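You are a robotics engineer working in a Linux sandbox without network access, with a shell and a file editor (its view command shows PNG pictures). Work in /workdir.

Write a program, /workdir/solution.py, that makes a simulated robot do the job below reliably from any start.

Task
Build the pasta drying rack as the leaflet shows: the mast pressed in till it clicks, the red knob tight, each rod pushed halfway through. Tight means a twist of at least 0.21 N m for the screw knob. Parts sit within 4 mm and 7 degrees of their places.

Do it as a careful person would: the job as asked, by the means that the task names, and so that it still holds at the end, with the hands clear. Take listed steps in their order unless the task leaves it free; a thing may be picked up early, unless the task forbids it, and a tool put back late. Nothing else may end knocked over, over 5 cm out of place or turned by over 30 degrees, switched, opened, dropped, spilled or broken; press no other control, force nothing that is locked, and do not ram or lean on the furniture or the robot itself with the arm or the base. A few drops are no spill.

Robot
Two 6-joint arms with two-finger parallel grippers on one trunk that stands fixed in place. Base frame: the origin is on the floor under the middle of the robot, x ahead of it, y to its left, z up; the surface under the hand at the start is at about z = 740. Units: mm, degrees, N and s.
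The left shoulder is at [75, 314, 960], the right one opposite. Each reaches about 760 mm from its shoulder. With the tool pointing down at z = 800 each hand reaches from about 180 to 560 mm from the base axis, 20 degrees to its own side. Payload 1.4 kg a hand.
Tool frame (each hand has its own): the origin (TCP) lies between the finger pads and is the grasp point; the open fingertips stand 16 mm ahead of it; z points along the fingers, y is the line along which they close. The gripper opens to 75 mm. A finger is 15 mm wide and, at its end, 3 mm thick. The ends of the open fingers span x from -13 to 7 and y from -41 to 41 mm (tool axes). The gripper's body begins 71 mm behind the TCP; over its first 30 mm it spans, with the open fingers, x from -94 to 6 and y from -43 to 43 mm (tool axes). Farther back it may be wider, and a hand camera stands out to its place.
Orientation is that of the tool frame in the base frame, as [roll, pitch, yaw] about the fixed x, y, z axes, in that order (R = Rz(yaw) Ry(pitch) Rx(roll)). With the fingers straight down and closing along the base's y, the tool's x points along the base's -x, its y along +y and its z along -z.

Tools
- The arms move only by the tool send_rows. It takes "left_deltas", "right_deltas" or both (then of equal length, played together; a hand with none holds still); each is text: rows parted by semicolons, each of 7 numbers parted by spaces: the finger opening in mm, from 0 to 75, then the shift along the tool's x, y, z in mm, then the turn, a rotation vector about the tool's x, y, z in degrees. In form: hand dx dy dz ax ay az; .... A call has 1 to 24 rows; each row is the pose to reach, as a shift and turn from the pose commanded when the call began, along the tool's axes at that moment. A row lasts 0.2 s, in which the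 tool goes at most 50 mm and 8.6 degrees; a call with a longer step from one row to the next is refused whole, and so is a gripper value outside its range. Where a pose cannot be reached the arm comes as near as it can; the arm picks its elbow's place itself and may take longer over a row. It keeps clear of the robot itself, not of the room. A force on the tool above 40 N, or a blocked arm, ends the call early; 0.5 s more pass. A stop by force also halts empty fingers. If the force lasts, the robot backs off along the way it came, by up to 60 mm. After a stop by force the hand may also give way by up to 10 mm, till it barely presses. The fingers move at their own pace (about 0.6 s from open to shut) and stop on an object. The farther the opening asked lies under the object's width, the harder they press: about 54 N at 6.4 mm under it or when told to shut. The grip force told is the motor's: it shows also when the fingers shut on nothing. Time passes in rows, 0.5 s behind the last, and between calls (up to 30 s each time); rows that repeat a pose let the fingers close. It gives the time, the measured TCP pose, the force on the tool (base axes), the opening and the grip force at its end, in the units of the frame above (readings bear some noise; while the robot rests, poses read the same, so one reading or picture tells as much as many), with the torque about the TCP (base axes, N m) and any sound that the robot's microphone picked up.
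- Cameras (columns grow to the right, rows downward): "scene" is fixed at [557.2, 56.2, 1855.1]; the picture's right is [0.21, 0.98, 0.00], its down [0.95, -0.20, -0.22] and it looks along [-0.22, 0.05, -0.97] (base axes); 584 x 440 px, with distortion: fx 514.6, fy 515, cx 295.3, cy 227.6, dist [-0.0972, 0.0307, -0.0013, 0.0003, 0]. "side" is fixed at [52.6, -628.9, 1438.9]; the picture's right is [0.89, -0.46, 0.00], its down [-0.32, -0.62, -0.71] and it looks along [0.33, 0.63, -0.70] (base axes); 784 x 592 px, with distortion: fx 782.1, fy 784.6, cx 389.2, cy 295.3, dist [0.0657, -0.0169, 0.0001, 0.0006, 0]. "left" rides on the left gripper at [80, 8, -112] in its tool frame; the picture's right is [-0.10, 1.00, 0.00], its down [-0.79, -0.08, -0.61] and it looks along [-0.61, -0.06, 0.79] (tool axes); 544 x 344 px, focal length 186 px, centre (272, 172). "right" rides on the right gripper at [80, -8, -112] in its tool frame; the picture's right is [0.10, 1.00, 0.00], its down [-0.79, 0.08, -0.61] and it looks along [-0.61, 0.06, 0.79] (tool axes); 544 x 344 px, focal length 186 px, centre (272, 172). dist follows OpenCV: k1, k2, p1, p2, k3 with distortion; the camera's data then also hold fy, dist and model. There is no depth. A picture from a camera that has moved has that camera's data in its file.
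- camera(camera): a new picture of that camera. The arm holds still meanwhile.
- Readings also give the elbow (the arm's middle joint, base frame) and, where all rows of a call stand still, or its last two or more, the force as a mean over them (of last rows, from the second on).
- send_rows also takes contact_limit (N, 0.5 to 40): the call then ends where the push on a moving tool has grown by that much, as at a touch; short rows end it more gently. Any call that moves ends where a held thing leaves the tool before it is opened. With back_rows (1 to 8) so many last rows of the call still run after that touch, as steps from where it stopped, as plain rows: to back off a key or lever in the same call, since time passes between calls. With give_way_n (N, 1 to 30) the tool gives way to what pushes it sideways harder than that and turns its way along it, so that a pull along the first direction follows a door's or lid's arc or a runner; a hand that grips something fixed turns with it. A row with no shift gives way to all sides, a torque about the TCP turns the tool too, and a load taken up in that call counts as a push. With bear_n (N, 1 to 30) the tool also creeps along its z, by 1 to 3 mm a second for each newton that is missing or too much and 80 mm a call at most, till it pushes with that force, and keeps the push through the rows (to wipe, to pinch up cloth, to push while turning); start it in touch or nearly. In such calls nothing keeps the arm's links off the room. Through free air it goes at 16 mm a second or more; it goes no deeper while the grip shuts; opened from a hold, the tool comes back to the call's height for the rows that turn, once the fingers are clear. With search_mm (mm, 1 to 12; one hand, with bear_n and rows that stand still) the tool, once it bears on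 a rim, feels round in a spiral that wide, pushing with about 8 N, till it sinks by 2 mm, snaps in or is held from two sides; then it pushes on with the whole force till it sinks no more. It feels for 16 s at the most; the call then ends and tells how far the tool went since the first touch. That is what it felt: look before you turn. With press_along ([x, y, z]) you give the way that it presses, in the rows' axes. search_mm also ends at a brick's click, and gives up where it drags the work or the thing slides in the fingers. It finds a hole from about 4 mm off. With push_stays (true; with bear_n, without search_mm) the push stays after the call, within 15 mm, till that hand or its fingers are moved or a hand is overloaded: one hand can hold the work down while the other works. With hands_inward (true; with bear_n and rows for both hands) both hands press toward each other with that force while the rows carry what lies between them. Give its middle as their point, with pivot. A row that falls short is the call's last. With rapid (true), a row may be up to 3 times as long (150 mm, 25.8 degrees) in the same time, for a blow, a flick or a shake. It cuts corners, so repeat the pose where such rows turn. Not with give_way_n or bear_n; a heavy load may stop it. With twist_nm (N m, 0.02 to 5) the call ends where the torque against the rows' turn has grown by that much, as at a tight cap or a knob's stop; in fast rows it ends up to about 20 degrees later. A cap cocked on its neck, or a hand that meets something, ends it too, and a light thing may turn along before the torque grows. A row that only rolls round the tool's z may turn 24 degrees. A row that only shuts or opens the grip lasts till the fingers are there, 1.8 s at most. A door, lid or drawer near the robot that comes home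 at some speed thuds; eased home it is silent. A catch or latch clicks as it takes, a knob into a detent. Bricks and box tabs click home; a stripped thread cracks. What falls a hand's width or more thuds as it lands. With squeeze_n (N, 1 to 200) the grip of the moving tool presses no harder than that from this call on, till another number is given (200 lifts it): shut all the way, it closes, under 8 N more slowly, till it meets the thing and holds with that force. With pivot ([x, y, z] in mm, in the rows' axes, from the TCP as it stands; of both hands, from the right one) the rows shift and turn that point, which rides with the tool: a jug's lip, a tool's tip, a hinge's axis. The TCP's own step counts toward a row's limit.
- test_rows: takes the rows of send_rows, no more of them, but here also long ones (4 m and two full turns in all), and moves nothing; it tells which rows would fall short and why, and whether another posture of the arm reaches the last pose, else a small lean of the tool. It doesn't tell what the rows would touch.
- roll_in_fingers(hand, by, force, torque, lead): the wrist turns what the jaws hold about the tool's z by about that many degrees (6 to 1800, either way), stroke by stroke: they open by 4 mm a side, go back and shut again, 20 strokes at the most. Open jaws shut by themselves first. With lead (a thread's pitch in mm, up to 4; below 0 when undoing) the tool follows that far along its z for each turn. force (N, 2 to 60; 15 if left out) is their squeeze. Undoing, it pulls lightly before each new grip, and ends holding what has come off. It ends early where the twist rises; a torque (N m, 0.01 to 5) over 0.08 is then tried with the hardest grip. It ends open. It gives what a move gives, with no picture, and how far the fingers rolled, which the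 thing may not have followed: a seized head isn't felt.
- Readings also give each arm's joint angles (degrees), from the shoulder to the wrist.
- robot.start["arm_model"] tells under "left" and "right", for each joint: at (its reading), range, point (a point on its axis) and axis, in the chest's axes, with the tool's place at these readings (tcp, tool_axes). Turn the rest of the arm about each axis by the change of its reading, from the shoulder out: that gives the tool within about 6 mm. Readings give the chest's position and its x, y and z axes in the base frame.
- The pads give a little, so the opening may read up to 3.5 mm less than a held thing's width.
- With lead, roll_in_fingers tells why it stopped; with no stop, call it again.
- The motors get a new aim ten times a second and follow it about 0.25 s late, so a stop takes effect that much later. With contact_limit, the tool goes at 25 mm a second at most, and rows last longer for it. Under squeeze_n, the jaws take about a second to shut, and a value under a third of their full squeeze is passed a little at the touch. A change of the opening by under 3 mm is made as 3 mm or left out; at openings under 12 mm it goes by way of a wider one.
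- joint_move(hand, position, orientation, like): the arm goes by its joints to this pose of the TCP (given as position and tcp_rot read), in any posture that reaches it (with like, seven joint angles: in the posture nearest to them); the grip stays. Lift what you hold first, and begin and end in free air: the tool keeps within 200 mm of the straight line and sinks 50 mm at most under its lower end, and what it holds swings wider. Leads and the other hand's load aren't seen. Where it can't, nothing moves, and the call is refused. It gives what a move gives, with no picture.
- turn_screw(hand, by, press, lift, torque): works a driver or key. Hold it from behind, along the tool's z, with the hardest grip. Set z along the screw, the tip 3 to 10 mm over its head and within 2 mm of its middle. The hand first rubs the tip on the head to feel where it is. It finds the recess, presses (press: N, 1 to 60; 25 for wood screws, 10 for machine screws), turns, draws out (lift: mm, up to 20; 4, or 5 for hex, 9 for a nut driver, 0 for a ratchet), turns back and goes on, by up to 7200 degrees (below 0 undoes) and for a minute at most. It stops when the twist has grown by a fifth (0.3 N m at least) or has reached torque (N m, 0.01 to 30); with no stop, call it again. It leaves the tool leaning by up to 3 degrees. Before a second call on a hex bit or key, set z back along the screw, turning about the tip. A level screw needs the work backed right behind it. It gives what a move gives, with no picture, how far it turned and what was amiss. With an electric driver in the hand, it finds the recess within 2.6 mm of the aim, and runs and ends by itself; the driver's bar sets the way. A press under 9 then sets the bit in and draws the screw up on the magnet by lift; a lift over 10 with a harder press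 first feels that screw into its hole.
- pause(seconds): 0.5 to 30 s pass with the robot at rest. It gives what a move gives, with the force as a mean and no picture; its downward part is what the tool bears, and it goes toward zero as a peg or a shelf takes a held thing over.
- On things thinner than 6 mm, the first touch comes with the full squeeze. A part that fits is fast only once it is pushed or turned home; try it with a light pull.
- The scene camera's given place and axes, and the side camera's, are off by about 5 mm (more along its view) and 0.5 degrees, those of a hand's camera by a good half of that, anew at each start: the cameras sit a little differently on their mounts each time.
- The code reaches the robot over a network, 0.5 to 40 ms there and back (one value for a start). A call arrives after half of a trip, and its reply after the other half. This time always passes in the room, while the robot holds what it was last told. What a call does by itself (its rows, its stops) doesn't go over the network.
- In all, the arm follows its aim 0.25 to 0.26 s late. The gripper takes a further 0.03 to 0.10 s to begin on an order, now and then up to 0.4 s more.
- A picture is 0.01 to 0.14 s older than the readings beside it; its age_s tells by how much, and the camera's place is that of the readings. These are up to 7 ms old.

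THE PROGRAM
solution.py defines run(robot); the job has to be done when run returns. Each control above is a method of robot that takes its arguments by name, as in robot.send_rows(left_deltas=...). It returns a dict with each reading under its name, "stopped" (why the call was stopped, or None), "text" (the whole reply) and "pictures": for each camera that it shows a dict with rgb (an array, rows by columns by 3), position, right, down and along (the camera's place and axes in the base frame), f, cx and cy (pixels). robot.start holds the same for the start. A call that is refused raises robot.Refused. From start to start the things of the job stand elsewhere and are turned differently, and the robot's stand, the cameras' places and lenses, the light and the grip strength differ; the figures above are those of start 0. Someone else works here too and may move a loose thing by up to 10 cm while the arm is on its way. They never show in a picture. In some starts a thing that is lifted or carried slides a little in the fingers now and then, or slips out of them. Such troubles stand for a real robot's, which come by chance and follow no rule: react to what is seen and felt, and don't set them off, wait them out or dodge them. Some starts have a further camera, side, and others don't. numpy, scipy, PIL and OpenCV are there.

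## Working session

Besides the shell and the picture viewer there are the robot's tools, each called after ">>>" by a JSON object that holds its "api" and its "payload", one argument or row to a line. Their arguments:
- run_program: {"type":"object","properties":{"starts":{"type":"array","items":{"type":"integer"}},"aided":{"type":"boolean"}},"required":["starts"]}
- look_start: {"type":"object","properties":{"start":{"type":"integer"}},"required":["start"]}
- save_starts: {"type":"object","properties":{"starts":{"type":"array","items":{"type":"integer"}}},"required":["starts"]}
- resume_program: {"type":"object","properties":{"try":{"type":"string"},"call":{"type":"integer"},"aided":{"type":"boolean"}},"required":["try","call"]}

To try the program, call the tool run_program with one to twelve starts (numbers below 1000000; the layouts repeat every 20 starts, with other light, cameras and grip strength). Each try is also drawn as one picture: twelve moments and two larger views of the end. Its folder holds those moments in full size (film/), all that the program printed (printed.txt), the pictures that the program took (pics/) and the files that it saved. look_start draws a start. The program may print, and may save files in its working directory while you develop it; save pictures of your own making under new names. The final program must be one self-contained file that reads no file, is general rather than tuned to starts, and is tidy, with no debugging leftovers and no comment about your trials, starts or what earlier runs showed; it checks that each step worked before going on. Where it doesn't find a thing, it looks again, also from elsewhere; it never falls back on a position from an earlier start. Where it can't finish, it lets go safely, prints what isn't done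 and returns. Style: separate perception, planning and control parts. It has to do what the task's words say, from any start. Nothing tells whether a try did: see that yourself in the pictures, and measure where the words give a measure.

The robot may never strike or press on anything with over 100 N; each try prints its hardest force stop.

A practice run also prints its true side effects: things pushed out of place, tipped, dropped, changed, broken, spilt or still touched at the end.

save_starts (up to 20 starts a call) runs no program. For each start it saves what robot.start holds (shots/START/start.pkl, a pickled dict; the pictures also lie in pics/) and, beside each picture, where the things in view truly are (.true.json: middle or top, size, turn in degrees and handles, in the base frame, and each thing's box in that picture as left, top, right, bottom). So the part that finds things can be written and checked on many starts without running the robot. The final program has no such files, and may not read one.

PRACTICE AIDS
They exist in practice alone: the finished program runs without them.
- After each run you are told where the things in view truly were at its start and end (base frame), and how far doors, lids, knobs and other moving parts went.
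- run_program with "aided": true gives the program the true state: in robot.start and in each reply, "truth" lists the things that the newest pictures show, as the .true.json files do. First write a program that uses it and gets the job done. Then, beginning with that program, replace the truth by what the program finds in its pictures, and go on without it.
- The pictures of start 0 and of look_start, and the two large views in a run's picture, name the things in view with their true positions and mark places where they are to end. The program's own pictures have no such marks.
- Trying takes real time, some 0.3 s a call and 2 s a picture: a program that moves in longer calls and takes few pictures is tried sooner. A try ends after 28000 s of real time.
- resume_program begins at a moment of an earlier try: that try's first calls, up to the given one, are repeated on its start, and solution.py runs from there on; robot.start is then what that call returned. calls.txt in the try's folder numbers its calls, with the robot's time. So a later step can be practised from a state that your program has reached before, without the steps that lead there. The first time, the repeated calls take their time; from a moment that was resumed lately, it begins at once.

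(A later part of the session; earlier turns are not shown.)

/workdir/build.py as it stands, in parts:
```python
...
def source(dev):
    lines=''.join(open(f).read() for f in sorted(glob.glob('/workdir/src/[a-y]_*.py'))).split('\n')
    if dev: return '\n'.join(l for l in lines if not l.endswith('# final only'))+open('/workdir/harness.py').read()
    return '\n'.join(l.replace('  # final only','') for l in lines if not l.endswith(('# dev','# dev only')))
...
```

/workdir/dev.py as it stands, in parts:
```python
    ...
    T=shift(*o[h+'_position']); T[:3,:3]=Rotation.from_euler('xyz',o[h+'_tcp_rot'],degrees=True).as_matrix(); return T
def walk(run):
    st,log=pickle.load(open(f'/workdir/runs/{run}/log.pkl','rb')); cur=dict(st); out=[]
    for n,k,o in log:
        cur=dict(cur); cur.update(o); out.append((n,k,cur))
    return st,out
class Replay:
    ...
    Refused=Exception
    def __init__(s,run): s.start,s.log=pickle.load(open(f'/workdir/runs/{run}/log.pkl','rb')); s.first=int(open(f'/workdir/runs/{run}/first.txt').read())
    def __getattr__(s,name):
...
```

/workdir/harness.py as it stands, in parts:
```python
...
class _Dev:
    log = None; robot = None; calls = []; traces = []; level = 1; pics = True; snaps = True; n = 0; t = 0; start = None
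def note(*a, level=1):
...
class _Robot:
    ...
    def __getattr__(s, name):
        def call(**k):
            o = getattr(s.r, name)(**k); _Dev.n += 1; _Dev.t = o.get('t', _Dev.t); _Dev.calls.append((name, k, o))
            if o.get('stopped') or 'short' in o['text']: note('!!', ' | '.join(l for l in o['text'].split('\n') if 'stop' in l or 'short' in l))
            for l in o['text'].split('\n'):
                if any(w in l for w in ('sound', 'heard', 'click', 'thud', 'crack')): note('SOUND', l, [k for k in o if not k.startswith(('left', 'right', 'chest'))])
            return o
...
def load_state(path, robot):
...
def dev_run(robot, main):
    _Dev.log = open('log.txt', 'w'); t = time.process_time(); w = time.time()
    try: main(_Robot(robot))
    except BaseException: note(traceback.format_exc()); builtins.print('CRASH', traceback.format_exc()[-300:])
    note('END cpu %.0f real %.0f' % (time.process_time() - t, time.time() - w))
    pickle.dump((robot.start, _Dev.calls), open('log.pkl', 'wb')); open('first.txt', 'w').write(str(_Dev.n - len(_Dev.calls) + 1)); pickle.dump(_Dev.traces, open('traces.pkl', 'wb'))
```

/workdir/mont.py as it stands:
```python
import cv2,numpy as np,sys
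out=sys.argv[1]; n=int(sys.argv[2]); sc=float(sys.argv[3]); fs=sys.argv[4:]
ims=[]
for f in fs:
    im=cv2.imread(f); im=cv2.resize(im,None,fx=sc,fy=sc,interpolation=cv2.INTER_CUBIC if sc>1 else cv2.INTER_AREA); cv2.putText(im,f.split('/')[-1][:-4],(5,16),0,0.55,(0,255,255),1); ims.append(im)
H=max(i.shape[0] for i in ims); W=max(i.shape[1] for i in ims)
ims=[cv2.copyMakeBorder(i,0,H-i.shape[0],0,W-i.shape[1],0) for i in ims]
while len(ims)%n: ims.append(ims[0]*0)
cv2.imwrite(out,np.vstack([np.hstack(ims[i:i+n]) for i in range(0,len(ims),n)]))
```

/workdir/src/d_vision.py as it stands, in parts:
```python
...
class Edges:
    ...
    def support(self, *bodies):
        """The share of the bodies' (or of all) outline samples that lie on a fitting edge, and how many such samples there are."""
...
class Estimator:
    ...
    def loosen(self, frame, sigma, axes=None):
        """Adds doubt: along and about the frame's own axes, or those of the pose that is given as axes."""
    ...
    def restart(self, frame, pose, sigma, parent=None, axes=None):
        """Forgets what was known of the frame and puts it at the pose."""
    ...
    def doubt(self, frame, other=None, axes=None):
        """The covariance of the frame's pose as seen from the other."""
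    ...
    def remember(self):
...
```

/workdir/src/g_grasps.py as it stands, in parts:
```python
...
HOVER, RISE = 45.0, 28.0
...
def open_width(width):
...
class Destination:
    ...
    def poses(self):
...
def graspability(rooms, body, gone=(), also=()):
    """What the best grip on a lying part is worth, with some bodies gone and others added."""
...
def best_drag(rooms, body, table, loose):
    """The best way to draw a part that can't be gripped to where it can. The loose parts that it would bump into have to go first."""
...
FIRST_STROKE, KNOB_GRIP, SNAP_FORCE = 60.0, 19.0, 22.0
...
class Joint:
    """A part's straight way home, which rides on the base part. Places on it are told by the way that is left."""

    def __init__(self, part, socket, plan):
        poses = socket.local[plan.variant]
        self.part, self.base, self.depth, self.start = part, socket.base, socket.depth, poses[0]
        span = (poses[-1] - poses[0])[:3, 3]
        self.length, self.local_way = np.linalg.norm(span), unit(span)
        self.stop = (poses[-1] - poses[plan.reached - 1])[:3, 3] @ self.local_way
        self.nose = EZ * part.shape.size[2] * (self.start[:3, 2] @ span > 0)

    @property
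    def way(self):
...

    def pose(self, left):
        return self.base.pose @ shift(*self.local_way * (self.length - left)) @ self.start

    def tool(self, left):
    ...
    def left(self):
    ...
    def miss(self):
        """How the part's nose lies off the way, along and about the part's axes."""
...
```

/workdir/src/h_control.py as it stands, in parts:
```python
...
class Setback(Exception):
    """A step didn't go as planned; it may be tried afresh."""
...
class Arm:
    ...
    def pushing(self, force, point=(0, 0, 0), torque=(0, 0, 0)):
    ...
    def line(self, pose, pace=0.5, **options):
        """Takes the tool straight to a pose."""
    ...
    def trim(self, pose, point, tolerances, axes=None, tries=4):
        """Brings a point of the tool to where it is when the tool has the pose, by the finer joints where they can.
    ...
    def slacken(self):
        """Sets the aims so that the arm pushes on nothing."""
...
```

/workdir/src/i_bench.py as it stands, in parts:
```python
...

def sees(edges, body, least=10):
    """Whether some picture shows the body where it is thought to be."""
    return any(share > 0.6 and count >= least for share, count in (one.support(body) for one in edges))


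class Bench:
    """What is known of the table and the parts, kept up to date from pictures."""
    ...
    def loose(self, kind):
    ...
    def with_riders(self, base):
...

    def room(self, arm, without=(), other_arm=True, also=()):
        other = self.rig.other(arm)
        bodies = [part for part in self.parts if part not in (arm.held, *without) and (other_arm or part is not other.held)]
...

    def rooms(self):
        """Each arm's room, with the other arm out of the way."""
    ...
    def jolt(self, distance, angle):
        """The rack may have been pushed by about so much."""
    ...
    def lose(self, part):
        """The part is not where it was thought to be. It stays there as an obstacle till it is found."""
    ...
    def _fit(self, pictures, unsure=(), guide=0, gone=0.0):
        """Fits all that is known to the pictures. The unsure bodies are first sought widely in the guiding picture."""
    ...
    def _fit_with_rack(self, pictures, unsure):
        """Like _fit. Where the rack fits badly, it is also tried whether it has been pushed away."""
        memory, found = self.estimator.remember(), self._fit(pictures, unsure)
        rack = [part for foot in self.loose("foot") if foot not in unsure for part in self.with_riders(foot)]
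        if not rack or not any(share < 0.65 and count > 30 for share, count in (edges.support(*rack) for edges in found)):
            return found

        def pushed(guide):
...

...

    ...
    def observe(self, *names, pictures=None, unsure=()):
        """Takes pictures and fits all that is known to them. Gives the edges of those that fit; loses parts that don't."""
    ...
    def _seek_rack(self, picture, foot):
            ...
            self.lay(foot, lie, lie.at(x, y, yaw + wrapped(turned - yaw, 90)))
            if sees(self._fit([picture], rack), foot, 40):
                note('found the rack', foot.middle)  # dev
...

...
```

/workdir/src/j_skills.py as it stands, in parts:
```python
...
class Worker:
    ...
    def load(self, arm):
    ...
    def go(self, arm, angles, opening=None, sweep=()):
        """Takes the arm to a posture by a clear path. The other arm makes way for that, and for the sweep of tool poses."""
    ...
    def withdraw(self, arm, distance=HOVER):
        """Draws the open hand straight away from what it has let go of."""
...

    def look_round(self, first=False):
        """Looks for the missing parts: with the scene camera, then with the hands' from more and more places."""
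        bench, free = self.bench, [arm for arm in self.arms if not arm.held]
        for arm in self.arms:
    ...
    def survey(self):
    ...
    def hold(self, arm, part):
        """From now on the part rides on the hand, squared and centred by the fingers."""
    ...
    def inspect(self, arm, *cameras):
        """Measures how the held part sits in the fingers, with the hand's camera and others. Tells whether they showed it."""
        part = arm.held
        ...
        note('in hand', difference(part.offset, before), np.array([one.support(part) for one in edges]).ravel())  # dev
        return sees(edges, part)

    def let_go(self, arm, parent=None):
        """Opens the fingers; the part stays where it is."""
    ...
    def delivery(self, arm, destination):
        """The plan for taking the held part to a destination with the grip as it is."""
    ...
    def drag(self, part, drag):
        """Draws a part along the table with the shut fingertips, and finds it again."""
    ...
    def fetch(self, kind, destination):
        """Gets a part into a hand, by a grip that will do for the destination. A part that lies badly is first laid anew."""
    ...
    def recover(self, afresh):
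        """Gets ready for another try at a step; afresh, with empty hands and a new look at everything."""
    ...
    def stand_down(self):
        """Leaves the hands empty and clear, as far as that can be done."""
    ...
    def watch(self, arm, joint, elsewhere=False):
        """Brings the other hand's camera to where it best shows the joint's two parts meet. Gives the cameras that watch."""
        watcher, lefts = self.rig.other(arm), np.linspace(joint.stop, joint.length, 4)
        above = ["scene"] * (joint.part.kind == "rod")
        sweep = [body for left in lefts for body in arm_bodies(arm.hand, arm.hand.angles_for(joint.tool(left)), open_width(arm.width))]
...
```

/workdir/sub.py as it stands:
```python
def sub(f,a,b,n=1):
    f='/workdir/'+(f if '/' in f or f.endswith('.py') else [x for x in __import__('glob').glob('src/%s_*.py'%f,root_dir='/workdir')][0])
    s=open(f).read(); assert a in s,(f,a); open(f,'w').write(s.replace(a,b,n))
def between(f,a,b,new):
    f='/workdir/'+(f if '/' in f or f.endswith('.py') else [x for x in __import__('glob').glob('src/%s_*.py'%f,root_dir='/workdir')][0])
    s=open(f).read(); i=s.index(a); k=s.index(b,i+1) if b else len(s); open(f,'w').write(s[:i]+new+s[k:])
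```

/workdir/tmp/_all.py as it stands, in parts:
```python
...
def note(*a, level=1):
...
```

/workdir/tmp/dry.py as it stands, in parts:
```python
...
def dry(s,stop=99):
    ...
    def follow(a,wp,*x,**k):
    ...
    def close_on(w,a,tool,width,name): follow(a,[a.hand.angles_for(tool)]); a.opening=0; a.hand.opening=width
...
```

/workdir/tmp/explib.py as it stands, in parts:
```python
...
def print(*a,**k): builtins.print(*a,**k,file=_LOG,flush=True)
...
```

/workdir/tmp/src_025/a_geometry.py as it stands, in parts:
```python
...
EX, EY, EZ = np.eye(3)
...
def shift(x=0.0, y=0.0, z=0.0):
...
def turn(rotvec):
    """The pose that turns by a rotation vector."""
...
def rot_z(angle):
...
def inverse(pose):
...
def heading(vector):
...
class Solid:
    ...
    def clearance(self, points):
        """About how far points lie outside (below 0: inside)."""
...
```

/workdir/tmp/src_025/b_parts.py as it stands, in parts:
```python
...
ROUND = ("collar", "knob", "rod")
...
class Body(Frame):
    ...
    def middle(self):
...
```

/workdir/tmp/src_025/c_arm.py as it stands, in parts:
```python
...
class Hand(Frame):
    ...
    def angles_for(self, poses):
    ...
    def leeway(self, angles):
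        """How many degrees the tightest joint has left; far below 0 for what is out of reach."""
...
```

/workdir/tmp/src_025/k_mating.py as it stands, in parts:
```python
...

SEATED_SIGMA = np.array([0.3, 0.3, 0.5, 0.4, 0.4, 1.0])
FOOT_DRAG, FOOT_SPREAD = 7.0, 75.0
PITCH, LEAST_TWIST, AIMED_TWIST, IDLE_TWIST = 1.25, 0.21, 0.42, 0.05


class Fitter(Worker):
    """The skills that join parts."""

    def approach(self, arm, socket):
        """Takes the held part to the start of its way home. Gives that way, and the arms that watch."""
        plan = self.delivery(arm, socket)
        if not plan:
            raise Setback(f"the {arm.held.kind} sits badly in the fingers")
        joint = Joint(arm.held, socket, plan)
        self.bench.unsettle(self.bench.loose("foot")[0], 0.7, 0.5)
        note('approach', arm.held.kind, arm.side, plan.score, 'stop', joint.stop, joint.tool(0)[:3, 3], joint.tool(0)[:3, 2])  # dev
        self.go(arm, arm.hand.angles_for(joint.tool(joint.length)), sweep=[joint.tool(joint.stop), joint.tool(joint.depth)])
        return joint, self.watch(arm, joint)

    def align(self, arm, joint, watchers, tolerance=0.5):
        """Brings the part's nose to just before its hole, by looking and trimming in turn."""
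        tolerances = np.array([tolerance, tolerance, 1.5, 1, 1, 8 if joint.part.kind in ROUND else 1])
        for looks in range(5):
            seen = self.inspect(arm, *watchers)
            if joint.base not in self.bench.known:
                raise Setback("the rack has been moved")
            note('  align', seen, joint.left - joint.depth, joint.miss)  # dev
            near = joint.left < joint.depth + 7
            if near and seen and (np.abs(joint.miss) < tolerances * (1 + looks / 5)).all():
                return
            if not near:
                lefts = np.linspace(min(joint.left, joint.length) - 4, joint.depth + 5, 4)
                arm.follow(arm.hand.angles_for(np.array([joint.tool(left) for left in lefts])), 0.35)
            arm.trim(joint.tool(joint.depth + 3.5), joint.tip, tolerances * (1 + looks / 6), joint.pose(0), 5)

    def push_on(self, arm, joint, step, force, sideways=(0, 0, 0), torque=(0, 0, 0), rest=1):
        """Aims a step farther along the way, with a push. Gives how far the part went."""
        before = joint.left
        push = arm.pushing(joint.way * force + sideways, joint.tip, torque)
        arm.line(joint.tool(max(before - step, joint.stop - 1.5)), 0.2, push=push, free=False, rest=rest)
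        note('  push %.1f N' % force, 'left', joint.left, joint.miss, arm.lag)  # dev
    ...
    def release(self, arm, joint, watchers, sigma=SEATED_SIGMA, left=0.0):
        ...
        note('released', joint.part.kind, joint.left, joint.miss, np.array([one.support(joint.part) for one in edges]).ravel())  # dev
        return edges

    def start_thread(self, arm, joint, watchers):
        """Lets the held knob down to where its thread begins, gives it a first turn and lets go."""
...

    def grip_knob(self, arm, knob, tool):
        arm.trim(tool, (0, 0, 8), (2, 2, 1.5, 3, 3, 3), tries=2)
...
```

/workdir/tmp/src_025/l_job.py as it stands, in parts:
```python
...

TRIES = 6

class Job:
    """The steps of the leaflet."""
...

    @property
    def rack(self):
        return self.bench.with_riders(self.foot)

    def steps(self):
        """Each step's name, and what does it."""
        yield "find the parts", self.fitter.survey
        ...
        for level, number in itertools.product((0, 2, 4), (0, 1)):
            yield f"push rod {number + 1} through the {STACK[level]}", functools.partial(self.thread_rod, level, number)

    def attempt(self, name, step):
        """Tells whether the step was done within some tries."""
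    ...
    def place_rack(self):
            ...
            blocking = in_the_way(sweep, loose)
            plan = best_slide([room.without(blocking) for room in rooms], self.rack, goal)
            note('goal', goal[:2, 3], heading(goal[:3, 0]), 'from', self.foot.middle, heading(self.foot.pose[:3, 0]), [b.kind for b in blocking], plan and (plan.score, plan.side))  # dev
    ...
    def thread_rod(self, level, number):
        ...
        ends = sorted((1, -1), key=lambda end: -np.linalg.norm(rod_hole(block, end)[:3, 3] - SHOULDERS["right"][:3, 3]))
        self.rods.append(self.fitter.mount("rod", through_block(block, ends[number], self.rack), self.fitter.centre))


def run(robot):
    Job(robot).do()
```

```bash
cd /workdir && cat > tmp/ed31.py <<'E'
from sub import *
sub('i','''def sees(edges, body, least=10):
    """Whether some picture shows the body where it is thought to be."""
    return any(share > 0.6 and count >= least for share, count in (one.support(body) for one in edges))
''','''def sees(found, *bodies, least=10):
    """Whether some picture shows the bodies where they are thought to be."""
    return any(share > 0.6 and count >= least for share, count in (edges.support(*bodies) for edges in found))
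''')
sub('i','sees(self._fit([picture], rack), foot, 40)','sees(self._fit([picture], rack), foot, least=40)')
sub('i','''    def room(self, arm''','''    @property
    def rack(self):
        """The foot and all that is on it; nothing if the foot has to be sought."""
        return [part for foot in self.loose("foot") for part in self.with_riders(foot)]

    def room(self, arm''')
sub('i','''        memory, found = self.estimator.remember(), self._fit(pictures, unsure)
        rack = [part for foot in self.loose("foot") if foot not in unsure for part in self.with_riders(foot)]
        if not rack or not any(''','''        memory, found, rack = self.estimator.remember(), self._fit(pictures, unsure), self.rack
        if not rack or rack[0] in unsure or not any(''')
sub('j','''with the hand's camera and others. Tells whether they showed it."""''','''with the hand's camera and others. Gives the pictures' edges."""''')
sub('j','''        return sees(edges, part)

    def let_go''','''        return edges

    def let_go''')
sub('g','''        self.part, self.base, self.depth, self.start = part, socket.base, socket.depth, poses[0]
''','''        self.part, self.base, self.depth, self.start = part, socket.base, socket.depth, poses[0]
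        self.side, self.grip, self.aside = plan.side, plan.grip, np.zeros(2)
''')
sub('g','''(self.length - left)) @ self.start
''','''(self.length - left)) @ self.start @ shift(*self.aside, 0)
''')
sub('g','''Places on it are told by the way that is left."""''','''Places on it are told by the way that is left.

    The way may be laid aside, along the part's x and y, to feel for the hole.
    """''')
between('k','SEATED_SIGMA','    def grip_knob','''SEATED_SIGMA = np.array([0.3, 0.3, 0.5, 0.4, 0.4, 1.0])
FOOT_DRAG, FOOT_SPREAD = 7.0, 75.0
PITCH, LEAST_TWIST, AIMED_TWIST, IDLE_TWIST = 1.25, 0.21, 0.42, 0.05
PECKS = 1.6 * np.array([(0, 0), (0, 0), (0, 1), (0, -1), (0, 0), (1, 0), (-1, 0), (0, 2), (0, -2)])


class Fitter(Worker):
    """The skills that join parts."""

    def __init__(self, robot):
        super().__init__(robot)
        self.eyes = []

    def approach(self, arm, socket):
        """Takes the held part to the start of its way home, and has the other hand watch. Gives that way."""
        plan = self.delivery(arm, socket)
        if not plan:
            raise Setback(f"the {arm.held.kind} sits badly in the fingers")
        joint = Joint(arm.held, socket, plan)
        self.bench.jolt(0.7, 0.5)
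        note('approach', arm.held.kind, arm.side, plan.score, 'stop', joint.stop, joint.tool(0)[:3, 3], joint.tool(0)[:3, 2])  # dev
        self.go(arm, arm.hand.angles_for(joint.tool(joint.length)), sweep=[joint.tool(joint.stop), joint.tool(joint.depth)])
        self.eyes = self.watch(arm, joint)
        return joint

    def look(self, arm):
        """Measures the held part and the rack. Tells whether the pictures showed the part."""
        for _ in range(2):
            found = self.inspect(arm, *self.eyes)
            if self.bench.rack and sees(found, *self.bench.rack):
                return sees(found, arm.held)
            self.bench.jolt(2, 2)
        for foot in self.bench.loose("foot"):
            self.bench.lose(foot)
        raise Setback("the rack has been moved")

    def align(self, arm, joint):
        """Brings the part's nose to just before its hole, by looking and trimming in turn."""
        tolerances = np.array([0.5, 0.5, 1.5, 1, 1, 8 if joint.part.kind in ROUND else 1])
        for looks in range(5):
            seen = self.look(arm)
            note('  align', seen, joint.left - joint.depth, joint.miss, np.sqrt(np.diag(self.bench.doubt(joint))[:2]))  # dev
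            near = joint.left < joint.depth + 7
            if near and seen and (np.abs(joint.miss) < tolerances * (1 + looks / 4)).all():
                return
            expected = near and seen and (np.abs(joint.miss) < 3 * tolerances).all()
            if not near:
                lefts = np.linspace(min(joint.left, joint.length) - 4, joint.depth + 5, 4)
                arm.follow(arm.hand.angles_for(np.array([joint.tool(left) for left in lefts])), 0.35)
            if arm.trim(joint.tool(joint.depth + 3.5), joint.tip, tolerances * (1 + looks / 6), joint.pose(0), 5) and expected:
                return

    def push_on(self, arm, joint, step, force, rest=1):
        """Aims a step farther along the way, with a push. Gives how far the part went."""
        before, push = joint.left, arm.pushing(joint.way * force, joint.tip)
        arm.line(joint.tool(max(before - step, joint.stop - 1.5)), 0.2, push=push, free=False, rest=rest)
        note('  push %.1f N' % force, 'left', joint.left, joint.miss, arm.lag)  # dev
        return before - joint.left

    def advance(self, arm, joint, strongest, till=0.0, stride=25):
        """Moves the part along its way, to the stop if nothing else is said. Tells whether it got there."""
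        force, till = 0.0, max(till, joint.stop)
        while joint.left > till + 1.5:
            step = min(7 if joint.left > joint.depth - 4 else stride, joint.left - till + 1.5)
            share = self.push_on(arm, joint, step, force) / step
            if share < 0.3 and force >= strongest or np.linalg.norm(joint.miss[3:5]) > 4.5:
                return False
            force = min(strongest, force + 1.5 * (share < 0.35) + 0.75 * (0.35 <= share < 0.65 and step > 12))
        return True

    def ease_back(self, arm, joint, left):
        arm.slacken()
        arm.line(joint.tool(left), 0.2, free=False)
        self.bench.jolt(0.7, 0.5)

    def enter(self, arm, joint):
        """Sets the held part's nose into its hole: by light pecks where the pictures show the hole, then round about."""
        sideways, axes = abs(joint.way[2]) < 0.5, np.eye(2)
        for number, peck in enumerate(PECKS):
            if number and not peck.any():
                self.eyes = self.watch(arm, joint, elsewhere=True) if number > 1 else self.eyes
                axes = np.linalg.eigh(self.bench.doubt(joint)[:2, :2])[1]
            joint.aside = axes @ peck
            self.align(arm, joint)
            inside = self.advance(arm, joint, 1.5 if sideways else 3, joint.depth - 9)
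            joint.aside = np.zeros(2)
            if not inside and not sideways:
                self.look(arm)
                inside = joint.left < joint.depth - 2.5 and np.abs(joint.miss[:2]).max() < 1.6
            if inside:
                return
            note('  stuck at', joint.left - joint.depth, joint.miss)  # dev
            self.ease_back(arm, joint, joint.depth + 4)
        raise Setback(f"the {joint.part.kind} doesn't go in")

    @contextlib.contextmanager
    def backing_out(self, arm, joint):
        """After a setback, takes the part back out the way it came, if it is still held."""
        try:
            yield
        except Setback:
            if arm.held and arm.hand.opening > arm.width - 5:
                arm.slacken()
                lefts = np.linspace(min(joint.left, joint.length - 1), joint.length, 12)[1:]
                arm.follow(arm.hand.angles_for(np.array([joint.tool(left) for left in lefts])), 0.2, free=False)
                self.bench.jolt(2, 2)
            raise

    def mount(self, kind, socket, drive):
        """Fetches a part, sets it into its hole and has it driven home and let go. Gives its joint."""
        arm = self.fetch(kind, socket)
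        joint = self.approach(arm, socket)
        with self.backing_out(arm, joint):
            self.enter(arm, joint)
            drive(arm, joint)
        return joint

    def release(self, arm, joint, sigma=SEATED_SIGMA, left=0.0):
        """Lets go of the part, which is taken to have so much of its way left, and makes sure that it hasn't fallen off."""
        part, bench, joint.grip = joint.part, self.bench, inverse(joint.part.offset)
        self.let_go(arm, joint.base)
        self.estimator.restart(part, joint.pose(left), sigma, joint.base)
        with contextlib.suppress(Setback):
            self.withdraw(arm)
        found = bench.observe(arm.side, *self.eyes)
        note('released', part.kind, joint.left, joint.miss, np.array([one.support(part) for one in found]).ravel())  # dev
        if not sees(found, part):
            bench.lose(part)
            self.look_round(thorough=False)
            if part in bench.lies:
                raise Setback(f"the {part.kind} has fallen off")
            bench.astray.discard(part)
            self.estimator.restart(part, joint.pose(left), sigma, joint.base)

    def press(self, arm, joint):
        """Presses the mast in till it clicks, and lets go."""
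        self.rig.heard = ""
        with contextlib.suppress(Stopped):
            for force in (8, 14, 18, 22, 25, 28):
                self.push_on(arm, joint, 1, force, rest=3)
                if self.rig.heard:
                    break
        if not self.rig.heard:
            raise Setback("the mast doesn't click")
        self.release(arm, joint, (0.2, 0.2, 0.5, 0.15, 0.15, 0.5))

    def lower(self, arm, joint):
        """Takes a part down the mast as far as the hand has room, and lets go."""
        with contextlib.suppress(Slipped):
            if not self.advance(arm, joint, 4.5) and joint.left > joint.stop + 4:
                raise Setback(f"the {joint.part.kind} sticks on the mast")
        self.release(arm, joint)

    def start_thread(self, arm, joint):
        """Lets the held knob down to where its thread begins, gives it a first turn and lets go."""
        self.advance(arm, joint, 3)
        axis, tool = joint.pose(joint.left), joint.tool(joint.left)
        tools = np.array([axis @ rot_z(angle) @ inverse(axis) @ tool for angle in np.linspace(0, -FIRST_STROKE, 9)[1:]])
        angles = arm.hand.angles_for(tools)
        arm.follow(angles[np.minimum.accumulate(arm.hand.leeway(angles)) > 1], 0.6, arm.pushing(-2 * EZ, joint.tip), free=False)
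        self.look(arm)
        self.release(arm, joint, (0.3, 0.3, 1, 0.5, 0.5, 0), joint.left)

    def centre(self, arm, joint):
        """Pushes a rod on till the pictures show it halfway through, and lets go. Where it binds, it is eased back a little."""
        for _ in range(4):
            if self.advance(arm, joint, 2.25, 10, 20):
                break
            self.ease_back(arm, joint, min(joint.left + 6, joint.depth - 6))
            self.look(arm)
        else:
            raise Setback("the rod sticks in its hole")
        for looks in range(5):
            self.bench.jolt(0.7, 0.5)
            self.look(arm)
            note('  rod at', joint.left, joint.miss)  # dev
            if abs(joint.left) < 1.3 + looks / 5:
                break
            arm.line(joint.tool(0), 0.2, push=arm.pushing(joint.way * np.sign(joint.left) * looks / 3, joint.tip), free=False)
        self.release(arm, joint, (0.4, 0.4, 2, 0.8, 0.8, 0), joint.left)

    def recentre(self, joint):
        """Takes a rod that is off its middle by the grip that it was set with, and sets it right."""
        arm, rod = self.rig.arms[joint.side], joint.part
        tools = rod.pose @ joint.grip @ np.array([shift(0, 0, -way) for way in np.linspace(0, HOVER, 4)])
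        if self.bench.room(arm, other_arm=False).clearance(arm.hand.angles_for(tools), open_width(10)).min() < -1:
            raise Setback("the hand has no room at the rod")
        self.go(arm, arm.hand.angles_for(tools[-1]), open_width(10), tools)
        self.bench.observe(arm.side)
        arm.line(rod.pose @ joint.grip, 0.35)
        self.close_on(arm, rod.pose @ joint.grip, 10, "rod")
        self.hold(arm, rod)
        self.eyes = ["scene"]
        self.centre(arm, joint)

''')
sub('j','''    def look_round(self, first=False):
        """Looks for the missing parts: with the scene camera, then with the hands' from more and more places."""
        bench, free = self.bench, [arm for arm in self.arms if not arm.held]''','''    def look_round(self, first=False, thorough=True):
        """Looks for the missing parts: with the scene camera, then, if thorough, with the hands' from more and more places."""
        bench, free = self.bench, [arm for arm in self.arms if thorough and not arm.held]''')
sub('l','''functools.partial(self.thread_rod, level, number)
''','''functools.partial(self.thread_rod, level, number)
        yield "see that the rods are halfway through", self.check_rods
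''')
sub('l','''self.fitter.centre))

''','''self.fitter.centre))

    def check_rods(self):
        """Measures all the rods from above, with the hands clear, and sets right any that is off its middle."""
        for _ in range(4):
            for joint in self.rods:
                self.fitter.estimator.loosen(joint.part, (0, 0, 2.5, 0, 0, 0))
            self.bench.jolt(1, 1)
            self.fitter.look_round(thorough=False)
            worst = max(self.rods, key=lambda joint: abs(joint.left))
            note('rods', np.array([joint.left for joint in self.rods]))  # dev
            if abs(worst.left) < ROD_TOLERANCE:
                return
            self.fitter.recentre(worst)
        raise Setback("a rod is off its middle")

''')
sub('l','TRIES = 6','TRIES, ROD_TOLERANCE = 6, 2.8')
sub('l','''    @property
    def rack(self):
        return self.bench.with_riders(self.foot)

''','')
s=open('/workdir/src/l_job.py').read().replace('self.rack','self.bench.rack'); open('/workdir/src/l_job.py','w').write(s)
E
python3 tmp/ed31.py && cat tmp/dry.py && cat tmp/dryall.sh
```

```text
# kinematic dry run of the whole job on true places: finds planning failures
from dev import *
import time, traceback
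Dev.pics=False; Dev.level=0; G['save_state']=lambda *a,**k:None
VERB=os.environ.get('V')
def dry(s,stop=99):
    st,j,tr=shot(s); w=j.fitter; b=w.bench; out=[]; T=time.process_time()
    for a in w.arms: a.hand.set_motors(a.hand.motors_for(FOLDED+((60 if a.side=='left' else -60),0,0,0,0,0)))
    st2=shot(s)[1].fitter; st2.bench.map_table(st2.rig.picture('scene',st['pictures']['scene'])); b.table,b.leaflet=st2.bench.table,st2.bench.leaflet
    if s%20 in (1,7): b.leaflet=Body('leaflet',shift(575,-80,740)@rot_y(30))
    things=[]
    for f in glob.glob(f'/workdir/shots/{s}/pics/*.true.json'):
        d=json.load(open(f))
        for t in truth_bodies(d['things'] if isinstance(d,dict) else d):
            if not any(np.linalg.norm(t.middle-u.middle)<5 for u in things): things.append(t)
    for t in things:
        b.parts.append(t); b.lay(t,[l for l in LIES if l.kind==t.kind][0],t.pose if t.kind not in('mast','rod') else t.pose)
        if t.kind in ('mast','rod'): pass
    rods=b.loose('rod'); mid=np.mean([r.middle for r in rods],0); b.rest=Body('rod rest',shift(*mid[:2],TABLE_Z)@rot_z(heading(rods[0].pose[:3,2])+90))
    if b.missing: out.append('MISSING %s'%b.missing)
    def say(*a): 
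        out.append(' '.join('%.0f'%x if isinstance(x,float) else str(x) for x in a))
        if VERB: print('   ',out[-1],flush=True)
    def follow(a,wp,*x,**k):
        wp=np.array(wp).reshape(-1,6)
        if np.isnan(wp).any(): raise Setback('out of reach (nan)')
        if a.hand.leeway(wp).min()<-0.5: say('!limit',[f.name for f in traceback.extract_stack()[-4:-1]],a.hand.leeway(wp).min())
        a.hand.set_motors(a.hand.motors_for(wp[-1])); a.hand.set_motors(a.hand.motors_for(wp[-1])); a.hand.opening=a.opening or a.hand.opening
    Arm.follow=follow; Arm.slacken=lambda a:None; Arm.trim=lambda a,p,*x,**k: follow(a,[a.hand.angles_for(p)])
    def opening(a,o): a.opening=o; a.hand.opening=o or 30
    Arm.set_opening=opening
    def close_on(w,a,tool,width,name): follow(a,[a.hand.angles_for(tool)]); a.opening=0; a.hand.opening=width
    Worker.close_on=close_on; Worker.confirm=lambda *a:True; Worker.inspect=lambda *a:True; Worker.survey=lambda *a:None; Worker.look_round=lambda w,*a,**k:[w.park(a) for a in w.arms if not a.held]
    Bench.observe=lambda *a,**k:[]; Bench.foresee=lambda b,arm,angles,joint,p:np.arange(len(p))*1.0+1
    def nt(*a,level=1):
        if a[0]=='take': say('take',a[1][:6],a[2][0],a[3])
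        elif a[0]=='approach': say('->',a[2][0],a[3],'stop%.0f'%a[5] if a[5]>1 else '')
        elif a[0]=='goal': say('goal',a[1].round(),a[2],'from',a[4][:2].round(),a[5],a[6],a[7] and '%.0f %s'%a[7])
        elif a[0]=='set down': say('SET',a[3][:2].round())
        elif a[0]=='stroke': say('stroke',a[1][0],a[3],a[4][0]-a[4][1])
        elif str(a[0]).startswith('SETBACK'): say('\n   ',*a)
    G['note']=nt
    def press(w,a,joint,ws): w.advance(a,joint,5); w.release(a,joint,ws)
    Fitter.press=press; Fitter.draw_tight=lambda *a:0.5; Fitter.run_down=lambda w,a,knob,s: setattr(knob,'offset',shift(0,0,-1)@knob.offset) or True
    if not hasattr(Worker,'drag0'): Worker.drag0=Worker.drag
    Worker.drag=lambda w,p,d:(say('DRAG',p.kind,p.middle[:2].round(),d.way[:2].round(),d.score),w.drag0(p,d))
    G['TRIES']=2; G['print']=lambda *a:say('\n   ',*a)
    if stop<99:
        steps=list(j.steps())[:stop]; j.steps=lambda: steps
    try: j.do()
    except Exception: say(traceback.format_exc())
    print(s,"cpu %.0f"%(time.process_time()-T),"|".join(out).replace('| ->','->'),flush=True)
    return j
if __name__=='__main__':
    for s in map(int,sys.argv[1:]): dry(s)
#!/bin/bash
# usage: dryall.sh starts...   -> tmp/dry_out.txt
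cd /workdir; rm -f tmp/dry_?.txt; a=(); b=(); i=0; for s in "$@"; do if (( i++ % 2 )); then b+=($s); else a+=($s); fi; done
./py tmp/dry.py ${a[@]} > tmp/dry_a.txt 2>&1 & ./py tmp/dry.py ${b[@]} > tmp/dry_b.txt 2>&1; wait
cat tmp/dry_a.txt tmp/dry_b.txt > tmp/dry_out.txt
python3 - <<'P'
import re
for blk in re.split(r'\n(?=\d+ cpu)',open('/workdir/tmp/dry_out.txt').read()):
    head=blk.split(' ',3)[:3]; items=re.split(r'\|',blk)
    low=[i.strip() for i in items if re.search(r' -([3-9]\d|2[5-9])\b',i) and i.strip().startswith(('take','->'))]
    odd=[re.sub(r'\s+',' ',i)[:150] for i in items if any(w in i for w in ('SETBACK','DRAG','!limit','Traceback','MISSING'))]
    print(*head,'OK' if 'is built' in blk else 'FAIL','sets',blk.count('SET '),low,odd)
P
```

```bash
cd /workdir && cat > tmp/ed32.py <<'E'
from sub import *
sub('k','''        self.eyes = ["scene"]
        self.centre(arm, joint)
''','''        self.eyes = ["scene"]
        try:
            self.centre(arm, joint)
        finally:
            if arm.held:
                self.let_go(arm, joint.base)
''')
sub('k','''if share < 0.3 and force >= strongest or np.linalg.norm(joint.miss[3:5]) > 4.5:''','''if (share < 0.3 and force >= strongest) or (joint.sideways and np.linalg.norm(joint.miss[3:5]) > 4.5):''')
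sub('k','''        sideways, axes = abs(joint.way[2]) < 0.5, np.eye(2)
''','''        axes = np.eye(2)
''')
sub('k','1.5 if sideways else 3','1.5 if joint.sideways else 3')
sub('k','if not inside and not sideways','if not inside and not joint.sideways')
sub('g','''    def pose(self, left):''','''    @property
    def sideways(self):
        return abs(self.way[2]) < 0.5

    def pose(self, left):''')
sub('j','''above = ["scene"] * (joint.part.kind == "rod")''','''above = ["scene"] * int(joint.sideways)''')
sub('tmp/dry.py','''def press(w,a,joint,ws): w.advance(a,joint,5); w.release(a,joint,ws)''','''def press(w,a,joint): w.advance(a,joint,5); w.release(a,joint)
    G['sees']=lambda *a,**k:True; Bench.lose=lambda *a:None''')
sub('tmp/dry.py','lambda b,arm,angles,joint,p:','lambda b,arm,angles,joint,p,c:')
sub('tmp/dry.py','d.way[:2].round(),d.score)','d.way[:2].round(),d.score,d.force)')
# harness: stream the calls to disk instead of keeping them
sub('harness.py','_Dev.calls.append((name, k, o))','pickle.dump((name, k, o), _Dev.calls); _Dev.first = _Dev.first or _Dev.n')
sub('harness.py','calls = []; traces','calls = None; first = 0; traces')
sub('harness.py','''    _Dev.log = open('log.txt', 'w');''','''    _Dev.calls = open('log.pkl', 'wb'); pickle.dump(robot.start, _Dev.calls); _Dev.log = open('log.txt', 'w');''')
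sub('harness.py','''    pickle.dump((robot.start, _Dev.calls), open('log.pkl', 'wb')); open('first.txt', 'w').write(str(_Dev.n - len(_Dev.calls) + 1));''','''    _Dev.calls.close(); open('first.txt', 'w').write(str(_Dev.first)); note('mem', __import__('resource').getrusage(0).ru_maxrss // 1024);''')
sub('dev.py','''def walk(run):
    st,log=pickle.load(open(f'/workdir/runs/{run}/log.pkl','rb'));''','''def read_log(run):
    f=open(f'/workdir/runs/{run}/log.pkl','rb'); st=pickle.load(f); log=[]
    if isinstance(st,tuple): return st
    while True:
        try: log.append(pickle.load(f))
        except Exception: return st,log
def walk(run):
    st,log=read_log(run);''')
sub('dev.py','''s.start,s.log=pickle.load(open(f'/workdir/runs/{run}/log.pkl','rb'));''','''s.start,s.log=read_log(run);''')
E
python3 tmp/ed32.py && tmp/dryall.sh 1 5 11 16 0 9; cat > tmp/p7.py <<'E'
from p4 import *
j=load_state('/workdir/runs/025_start5/state_step07.pkl',None); b=j.bench
part=b.loose('spacer')[0]; print(best_drag(b.rooms(),part,b.table,[o for o in b.lies if o.kind!='foot']))
E
./py tmp/p7.py
```

```text
1 cpu 31 OK sets 1 [] ['DRAG short block [210.00 246.00] [70.00 -2.00] -31 3']
11 cpu 38 OK sets 3 [] ['DRAG medium block [697.00 266.00] [-102.00 -63.00] -24 0']
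0 cpu 30 OK sets 1 [] []
5 cpu 53 OK sets 2 [] ['DRAG spacer [746.00 84.00] [-117.00 26.00] -27 3']
16 cpu 32 OK sets 1 [] []
9 cpu 43 OK sets 2 [] []
Drag(score=np.float64(-29.816087177779533), side='left', tool=array([[-0.23, -0.56, 0.80, 739.98],
       [-0.97, 0.13, -0.19, 73.70],
       [-0.00, -0.82, -0.57, 776.55],
       [0.00, 0.00, 0.00, 1.00]]), way=array([-116.71, 27.90, -0.00]), force=np.float64(3.0), bumps=[])
```

```bash
cd /workdir && cat > tmp/e30.py <<'E'
def main(robot):
    j = Job(robot); f, b = j.fitter, j.bench; f.survey(); note('DONE survey')
    for part in list(b.lies):
        if part.kind in ('foot', 'rod'): continue
        for k in range(3):
            rooms = b.rooms(); g = graspability(rooms, part)
            if g > -40: break
            d = best_drag(rooms, part, b.table, [o for o in b.lies if o.kind != 'foot']); note('hard', part.kind, part.middle, g, d and d.score)
            if not d: break
            try: f.drag(part, d)
            except Setback as e: note('SETBACK', e); f.recover(True)
            note('after', part.middle, heading(part.pose[:3, 0]), part.pose[2, 2], part in b.lies, graspability(b.rooms(), part))
    f.stand_down()
E
python3 build.py dev tmp/e30.py
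```

```text
3092 lines
```

>>> {"api": "run_program", "payload": {
  "starts": [1,5,11,16]
}}

```text
start 1: the program ran to its end; ended at 94 s after 47 calls; force stops 0; side effects: none; picture: runs/026_start1/film.png
truly, at the start (base frame, mm): marble foot middle [286.0, -90.0, 755.0], turned 95.0 degrees; short cross block middle [210.0, 246.0, 752.0], turned 88.0 degrees; drying rod middle [395.0, -290.0, 757.0], turned -120.0 degrees; drying rod middle [376.0, -321.0, 757.0], turned -120.0 degrees; square spacer middle [347.0, 409.0, 753.0], turned 72.0 degrees; medium cross block middle [551.0, 155.0, 752.0], turned 178.0 degrees; drying rod middle [358.0, -352.0, 757.0], turned -120.0 degrees; drying rod middle [340.0, -383.0, 757.0], turned -120.0 degrees; square spacer middle [273.0, 197.0, 753.0], turned -105.0 degrees; long cross block middle [406.0, 280.0, 752.0], turned 160.0 degrees; drying rod middle [322.0, -414.0, 757.0], turned -120.0 degrees; drying rod middle [303.0, -445.0, 757.0], turned -120.0 degrees; round collar middle [515.0, 365.0, 744.0], turned -130.0 degrees; rack mast middle [352.0, 54.0, 754.0], turned -84.0 degrees; screw knob middle [490.0, -34.0, 753.0], turned -119.0 degrees; rod rest middle [349.0, -367.0, 749.0], turned -120.0 degrees
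truly, at the end (base frame, mm): marble foot middle [286.0, -90.0, 755.0], turned 95.0 degrees; short cross block middle [250.0, 140.0, 752.0], turned 88.0 degrees; drying rod middle [395.0, -290.0, 757.0], turned -120.0 degrees; drying rod middle [376.0, -321.0, 757.0], turned -120.0 degrees; square spacer middle [347.0, 409.0, 753.0], turned 72.0 degrees; medium cross block middle [551.0, 155.0, 752.0], turned 178.0 degrees; drying rod middle [358.0, -352.0, 757.0], turned -120.0 degrees; drying rod middle [340.0, -383.0, 757.0], turned -120.0 degrees; square spacer middle [547.0, 305.0, 753.0], turned -30.0 degrees; long cross block middle [406.0, 280.0, 752.0], turned 160.0 degrees; drying rod middle [322.0, -414.0, 757.0], turned -120.0 degrees; drying rod middle [303.0, -445.0, 757.0], turned -120.0 degrees; round collar middle [515.0, 365.0, 744.0], turned -130.0 degrees; rack mast middle [352.0, 54.0, 754.0], turned -84.0 degrees; screw knob middle [490.0, -34.0, 753.0], turned -119.0 degrees

start 5: the program ran to its end; ended at 167 s after 89 calls; force stops 0; side effects: none; picture: runs/026_start5/film.png
truly, at the start (base frame, mm): marble foot middle [499.0, -106.0, 755.0], turned -26.0 degrees; short cross block middle [662.0, -10.0, 752.0], turned 20.0 degrees; drying rod middle [526.0, -310.0, 757.0], turned -111.0 degrees; drying rod middle [513.0, -344.0, 757.0], turned -111.0 degrees; square spacer middle [746.0, 84.0, 753.0], turned 55.0 degrees; medium cross block middle [598.0, 425.0, 752.0], turned 1.0 degrees; drying rod middle [500.0, -377.0, 757.0], turned -111.0 degrees; drying rod middle [487.0, -411.0, 757.0], turned -111.0 degrees; square spacer middle [502.0, 300.0, 753.0], turned -173.0 degrees; long cross block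 middle [558.0, 220.0, 752.0], turned 91.0 degrees; drying rod middle [474.0, -444.0, 757.0], turned -111.0 degrees; drying rod middle [461.0, -478.0, 757.0], turned -111.0 degrees; round collar middle [626.0, 167.0, 744.0], turned -166.0 degrees; rack mast middle [542.0, 78.0, 754.0], turned -91.0 degrees; screw knob middle [695.0, -159.0, 753.0], turned 162.0 degrees; rod rest middle [493.0, -394.0, 749.0], turned -111.0 degrees
truly, at the end (base frame, mm): marble foot middle [499.0, -106.0, 755.0], turned -26.0 degrees; short cross block middle [662.0, -10.0, 752.0], turned 20.0 degrees; drying rod middle [526.0, -310.0, 757.0], turned -111.0 degrees; drying rod middle [513.0, -344.0, 757.0], turned -111.0 degrees; square spacer middle [578.0, 155.0, 754.0], turned 86.0 degrees; medium cross block middle [598.0, 425.0, 752.0], turned 1.0 degrees; drying rod middle [500.0, -377.0, 757.0], turned -111.0 degrees; drying rod middle [487.0, -411.0, 757.0], turned -111.0 degrees; square spacer middle [502.0, 300.0, 753.0], turned -173.0 degrees; long cross block middle [417.0, 230.0, 752.0], turned 168.0 degrees; drying rod middle [474.0, -444.0, 757.0], turned -111.0 degrees; drying rod middle [461.0, -478.0, 757.0], turned -111.0 degrees; round collar middle [416.0, 310.0, 744.0], turned -165.0 degrees; rack mast middle [542.0, 78.0, 754.0], turned -91.0 degrees; screw knob middle [695.0, -159.0, 753.0], turned 162.0 degrees

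start 11: the program ran to its end; ended at 89 s after 49 calls; force stops 0; side effects: none; picture: runs/026_start11/film.png
truly, at the start (base frame, mm): marble foot middle [598.0, -76.0, 755.0], turned -37.0 degrees; short cross block middle [527.0, 136.0, 752.0], turned 7.0 degrees; drying rod middle [467.0, -270.0, 757.0], turned -69.0 degrees; drying rod middle [480.0, -304.0, 757.0], turned -69.0 degrees; square spacer middle [526.0, 253.0, 753.0], turned 131.0 degrees; medium cross block middle [697.0, 266.0, 752.0], turned -81.0 degrees; drying rod middle [492.0, -338.0, 757.0], turned -69.0 degrees; drying rod middle [505.0, -372.0, 757.0], turned -69.0 degrees; square spacer middle [551.0, 196.0, 753.0], turned 86.0 degrees; long cross block middle [405.0, 205.0, 752.0], turned -87.0 degrees; drying rod middle [517.0, -405.0, 757.0], turned -69.0 degrees; drying rod middle [530.0, -439.0, 757.0], turned -69.0 degrees; round collar middle [627.0, 335.0, 744.0], turned 100.0 degrees; rack mast middle [519.0, 62.0, 754.0], turned -89.0 degrees; screw knob middle [416.0, -75.0, 753.0], turned -3.0 degrees; rod rest middle [498.0, -355.0, 749.0], turned -69.0 degrees
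truly, at the end (base frame, mm): marble foot middle [598.0, -76.0, 755.0], turned -37.0 degrees; short cross block middle [527.0, 136.0, 752.0], turned 7.0 degrees; drying rod middle [467.0, -270.0, 757.0], turned -69.0 degrees; drying rod middle [480.0, -304.0, 757.0], turned -69.0 degrees; square spacer middle [526.0, 253.0, 753.0], turned 131.0 degrees; medium cross block middle [593.0, 289.0, 752.0], turned -83.0 degrees; drying rod middle [492.0, -338.0, 757.0], turned -69.0 degrees; drying rod middle [505.0, -372.0, 757.0], turned -69.0 degrees; square spacer middle [551.0, 196.0, 753.0], turned 86.0 degrees; long cross block middle [405.0, 205.0, 752.0], turned -87.0 degrees; drying rod middle [517.0, -405.0, 757.0], turned -69.0 degrees; drying rod middle [530.0, -439.0, 757.0], turned -69.0 degrees; round collar middle [469.0, 297.0, 744.0], turned 99.0 degrees; rack mast middle [519.0, 62.0, 754.0], turned -89.0 degrees; screw knob middle [416.0, -75.0, 753.0], turned -3.0 degrees; rod rest middle [498.0, -355.0, 749.0], turned -69.0 degrees

start 16: the program ran to its end; ended at 61 s after 29 calls; force stops 0; side effects: none; picture: runs/026_start16/film.png
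truly, at the start (base frame, mm): marble foot middle [477.0, -34.0, 755.0], turned -123.0 degrees; short cross block middle [355.0, 171.0, 752.0], turned 74.0 degrees; drying rod middle [456.0, -252.0, 757.0], turned -62.0 degrees; drying rod middle [473.0, -283.0, 757.0], turned -62.0 degrees; square spacer middle [497.0, 227.0, 753.0], turned 84.0 degrees; medium cross block middle [756.0, 265.0, 752.0], turned 165.0 degrees; drying rod middle [490.0, -315.0, 757.0], turned -62.0 degrees; drying rod middle [506.0, -347.0, 757.0], turned -62.0 degrees; square spacer middle [472.0, 320.0, 753.0], turned 160.0 degrees; long cross block middle [486.0, 449.0, 752.0], turned 16.0 degrees; drying rod middle [523.0, -379.0, 757.0], turned -62.0 degrees; drying rod middle [540.0, -411.0, 757.0], turned -62.0 degrees; round collar middle [594.0, 365.0, 744.0], turned -94.0 degrees; rack mast middle [569.0, 134.0, 754.0], turned -85.0 degrees; screw knob middle [630.0, 21.0, 753.0], turned -108.0 degrees; rod rest middle [498.0, -331.0, 749.0], turned -62.0 degrees
truly, at the end (base frame, mm): marble foot middle [477.0, -34.0, 755.0], turned -123.0 degrees; short cross block middle [355.0, 171.0, 752.0], turned 74.0 degrees; drying rod middle [456.0, -252.0, 757.0], turned -62.0 degrees; drying rod middle [473.0, -283.0, 757.0], turned -62.0 degrees; square spacer middle [497.0, 227.0, 753.0], turned 84.0 degrees; medium cross block middle [756.0, 265.0, 752.0], turned 165.0 degrees; drying rod middle [490.0, -315.0, 757.0], turned -62.0 degrees; drying rod middle [506.0, -347.0, 757.0], turned -62.0 degrees; square spacer middle [472.0, 320.0, 753.0], turned 160.0 degrees; long cross block middle [486.0, 449.0, 752.0], turned 16.0 degrees; drying rod middle [523.0, -379.0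, 757.0], turned -62.0 degrees; drying rod middle [540.0, -411.0, 757.0], turned -62.0 degrees; round collar middle [594.0, 365.0, 744.0], turned -94.0 degrees; rack mast middle [569.0, 134.0, 754.0], turned -85.0 degrees; screw knob middle [630.0, 21.0, 753.0], turned -108.0 degrees; rod rest middle [498.0, -331.0, 749.0], turned -62.0 degrees
```

```bash
cd /workdir; for s in 1 5 11 16; do echo == $s; grep -v " pic \|STATE\|trials\|in hand\|at grip\|grip width" runs/026_start$s/log.txt | sed -n '/DONE survey/,$p' | cut -c1-150; done; f=$(ls runs/026_start5/fit/*scene* | tail -1); python3 mont.py tmp/b.png 1 0.7 $f
```

```text
== 1
  17   42.1 DONE survey
  17   42.1 hard short block [212.69 243.71 751.99] -100.00 -30.47
  17   42.1 drag short block left -30.47 [193.99 294.19 769.51] [-0.15 0.40 -0.91] [41.70 -112.52 -0.00] 0.00
  17   42.1 take spacer left -4.73 [2.73 -0.00 20.40] [-0.12 -0.47 -0.87]
  27   60.9 set down spacer -2.17 [550.00 300.00 740.00]
  44   90.0 found short block [253.57 137.27 752.00] True
  44   90.0 after [253.52 137.28 752.00] 87.91 1.00 True -2.29
  47   94.2 END cpu 13 real 196
  47   94.2 mem 161
== 5
  17   38.5 DONE survey
  17   38.5 hard spacer [750.30 71.79 752.98] -114.00 -37.76
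  17   38.5 drag spacer left -37.76 [746.19 74.83 776.66] [0.66 -0.49 -0.57] [-96.47 71.37 -0.00] 3.00
  17   38.5 take collar left -6.05 [-4.26 0.00 17.89] [0.57 -0.02 -0.82]
  28   54.0 set down collar -3.51 [421.00 300.00 740.00]
  30   58.3   rack pushed? [10.53 -1.21]
  48   91.2 found spacer [720.55 91.00 754.00] False
  48   91.2 after [720.52 91.04 754.00] -69.77 -0.00 True -100.44
  48   91.2 hard spacer [720.52 91.04 754.00] -100.44 -20.09
  48   91.2 drag spacer left -20.09 [732.59 75.48 766.51] [0.54 -0.70 -0.47] [-42.89 55.32 -0.00] 0.00
  59  115.6 found spacer [687.05 142.57 754.00] False
  59  115.6 after [687.04 142.68 754.00] -80.64 -0.00 True -114.00
  59  115.6 hard spacer [687.04 142.68 754.00] -114.00 -20.28
  59  115.6 drag spacer left -20.28 [708.41 140.64 770.32] [0.70 -0.07 -0.71] [-119.46 11.38 -0.00] 0.00
  59  115.6 take long block left -8.57 [2.73 -0.01 20.38] [0.00 -0.48 -0.87]
  67  129.4 set down long block -4.65 [421.00 220.00 740.00]
  86  163.1 found spacer [582.02 145.49 754.00] False
  86  163.1 after [582.05 145.58 754.00] -28.35 -0.00 True -114.00
  89  167.0 END cpu 18 real 359
  89  167.0 mem 160
== 11
  17   38.4 DONE survey
  17   38.4 hard medium block [701.76 267.96 751.90] -114.00 -30.11
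  17   38.4 drag medium block left -30.11 [726.91 262.23 766.28] [0.69 -0.16 -0.71] [-116.99 26.69 -0.00] 0.00
  17   38.4 take collar left -3.36 [-4.12 -1.10 17.80] [0.56 0.14 -0.82]
  27   54.0 set down collar -1.62 [473.00 300.00 740.00]
  46   85.2 found medium block [597.03 291.87 752.00] True
  46   85.2 after [597.06 291.92 752.00] 97.25 1.00 True -19.87
  49   89.0 END cpu 13 real 182
  49   89.0 mem 160
== 16
  27   58.5 DONE survey
  29   60.6 END cpu 11 real 117
  29   60.6 mem 169
```

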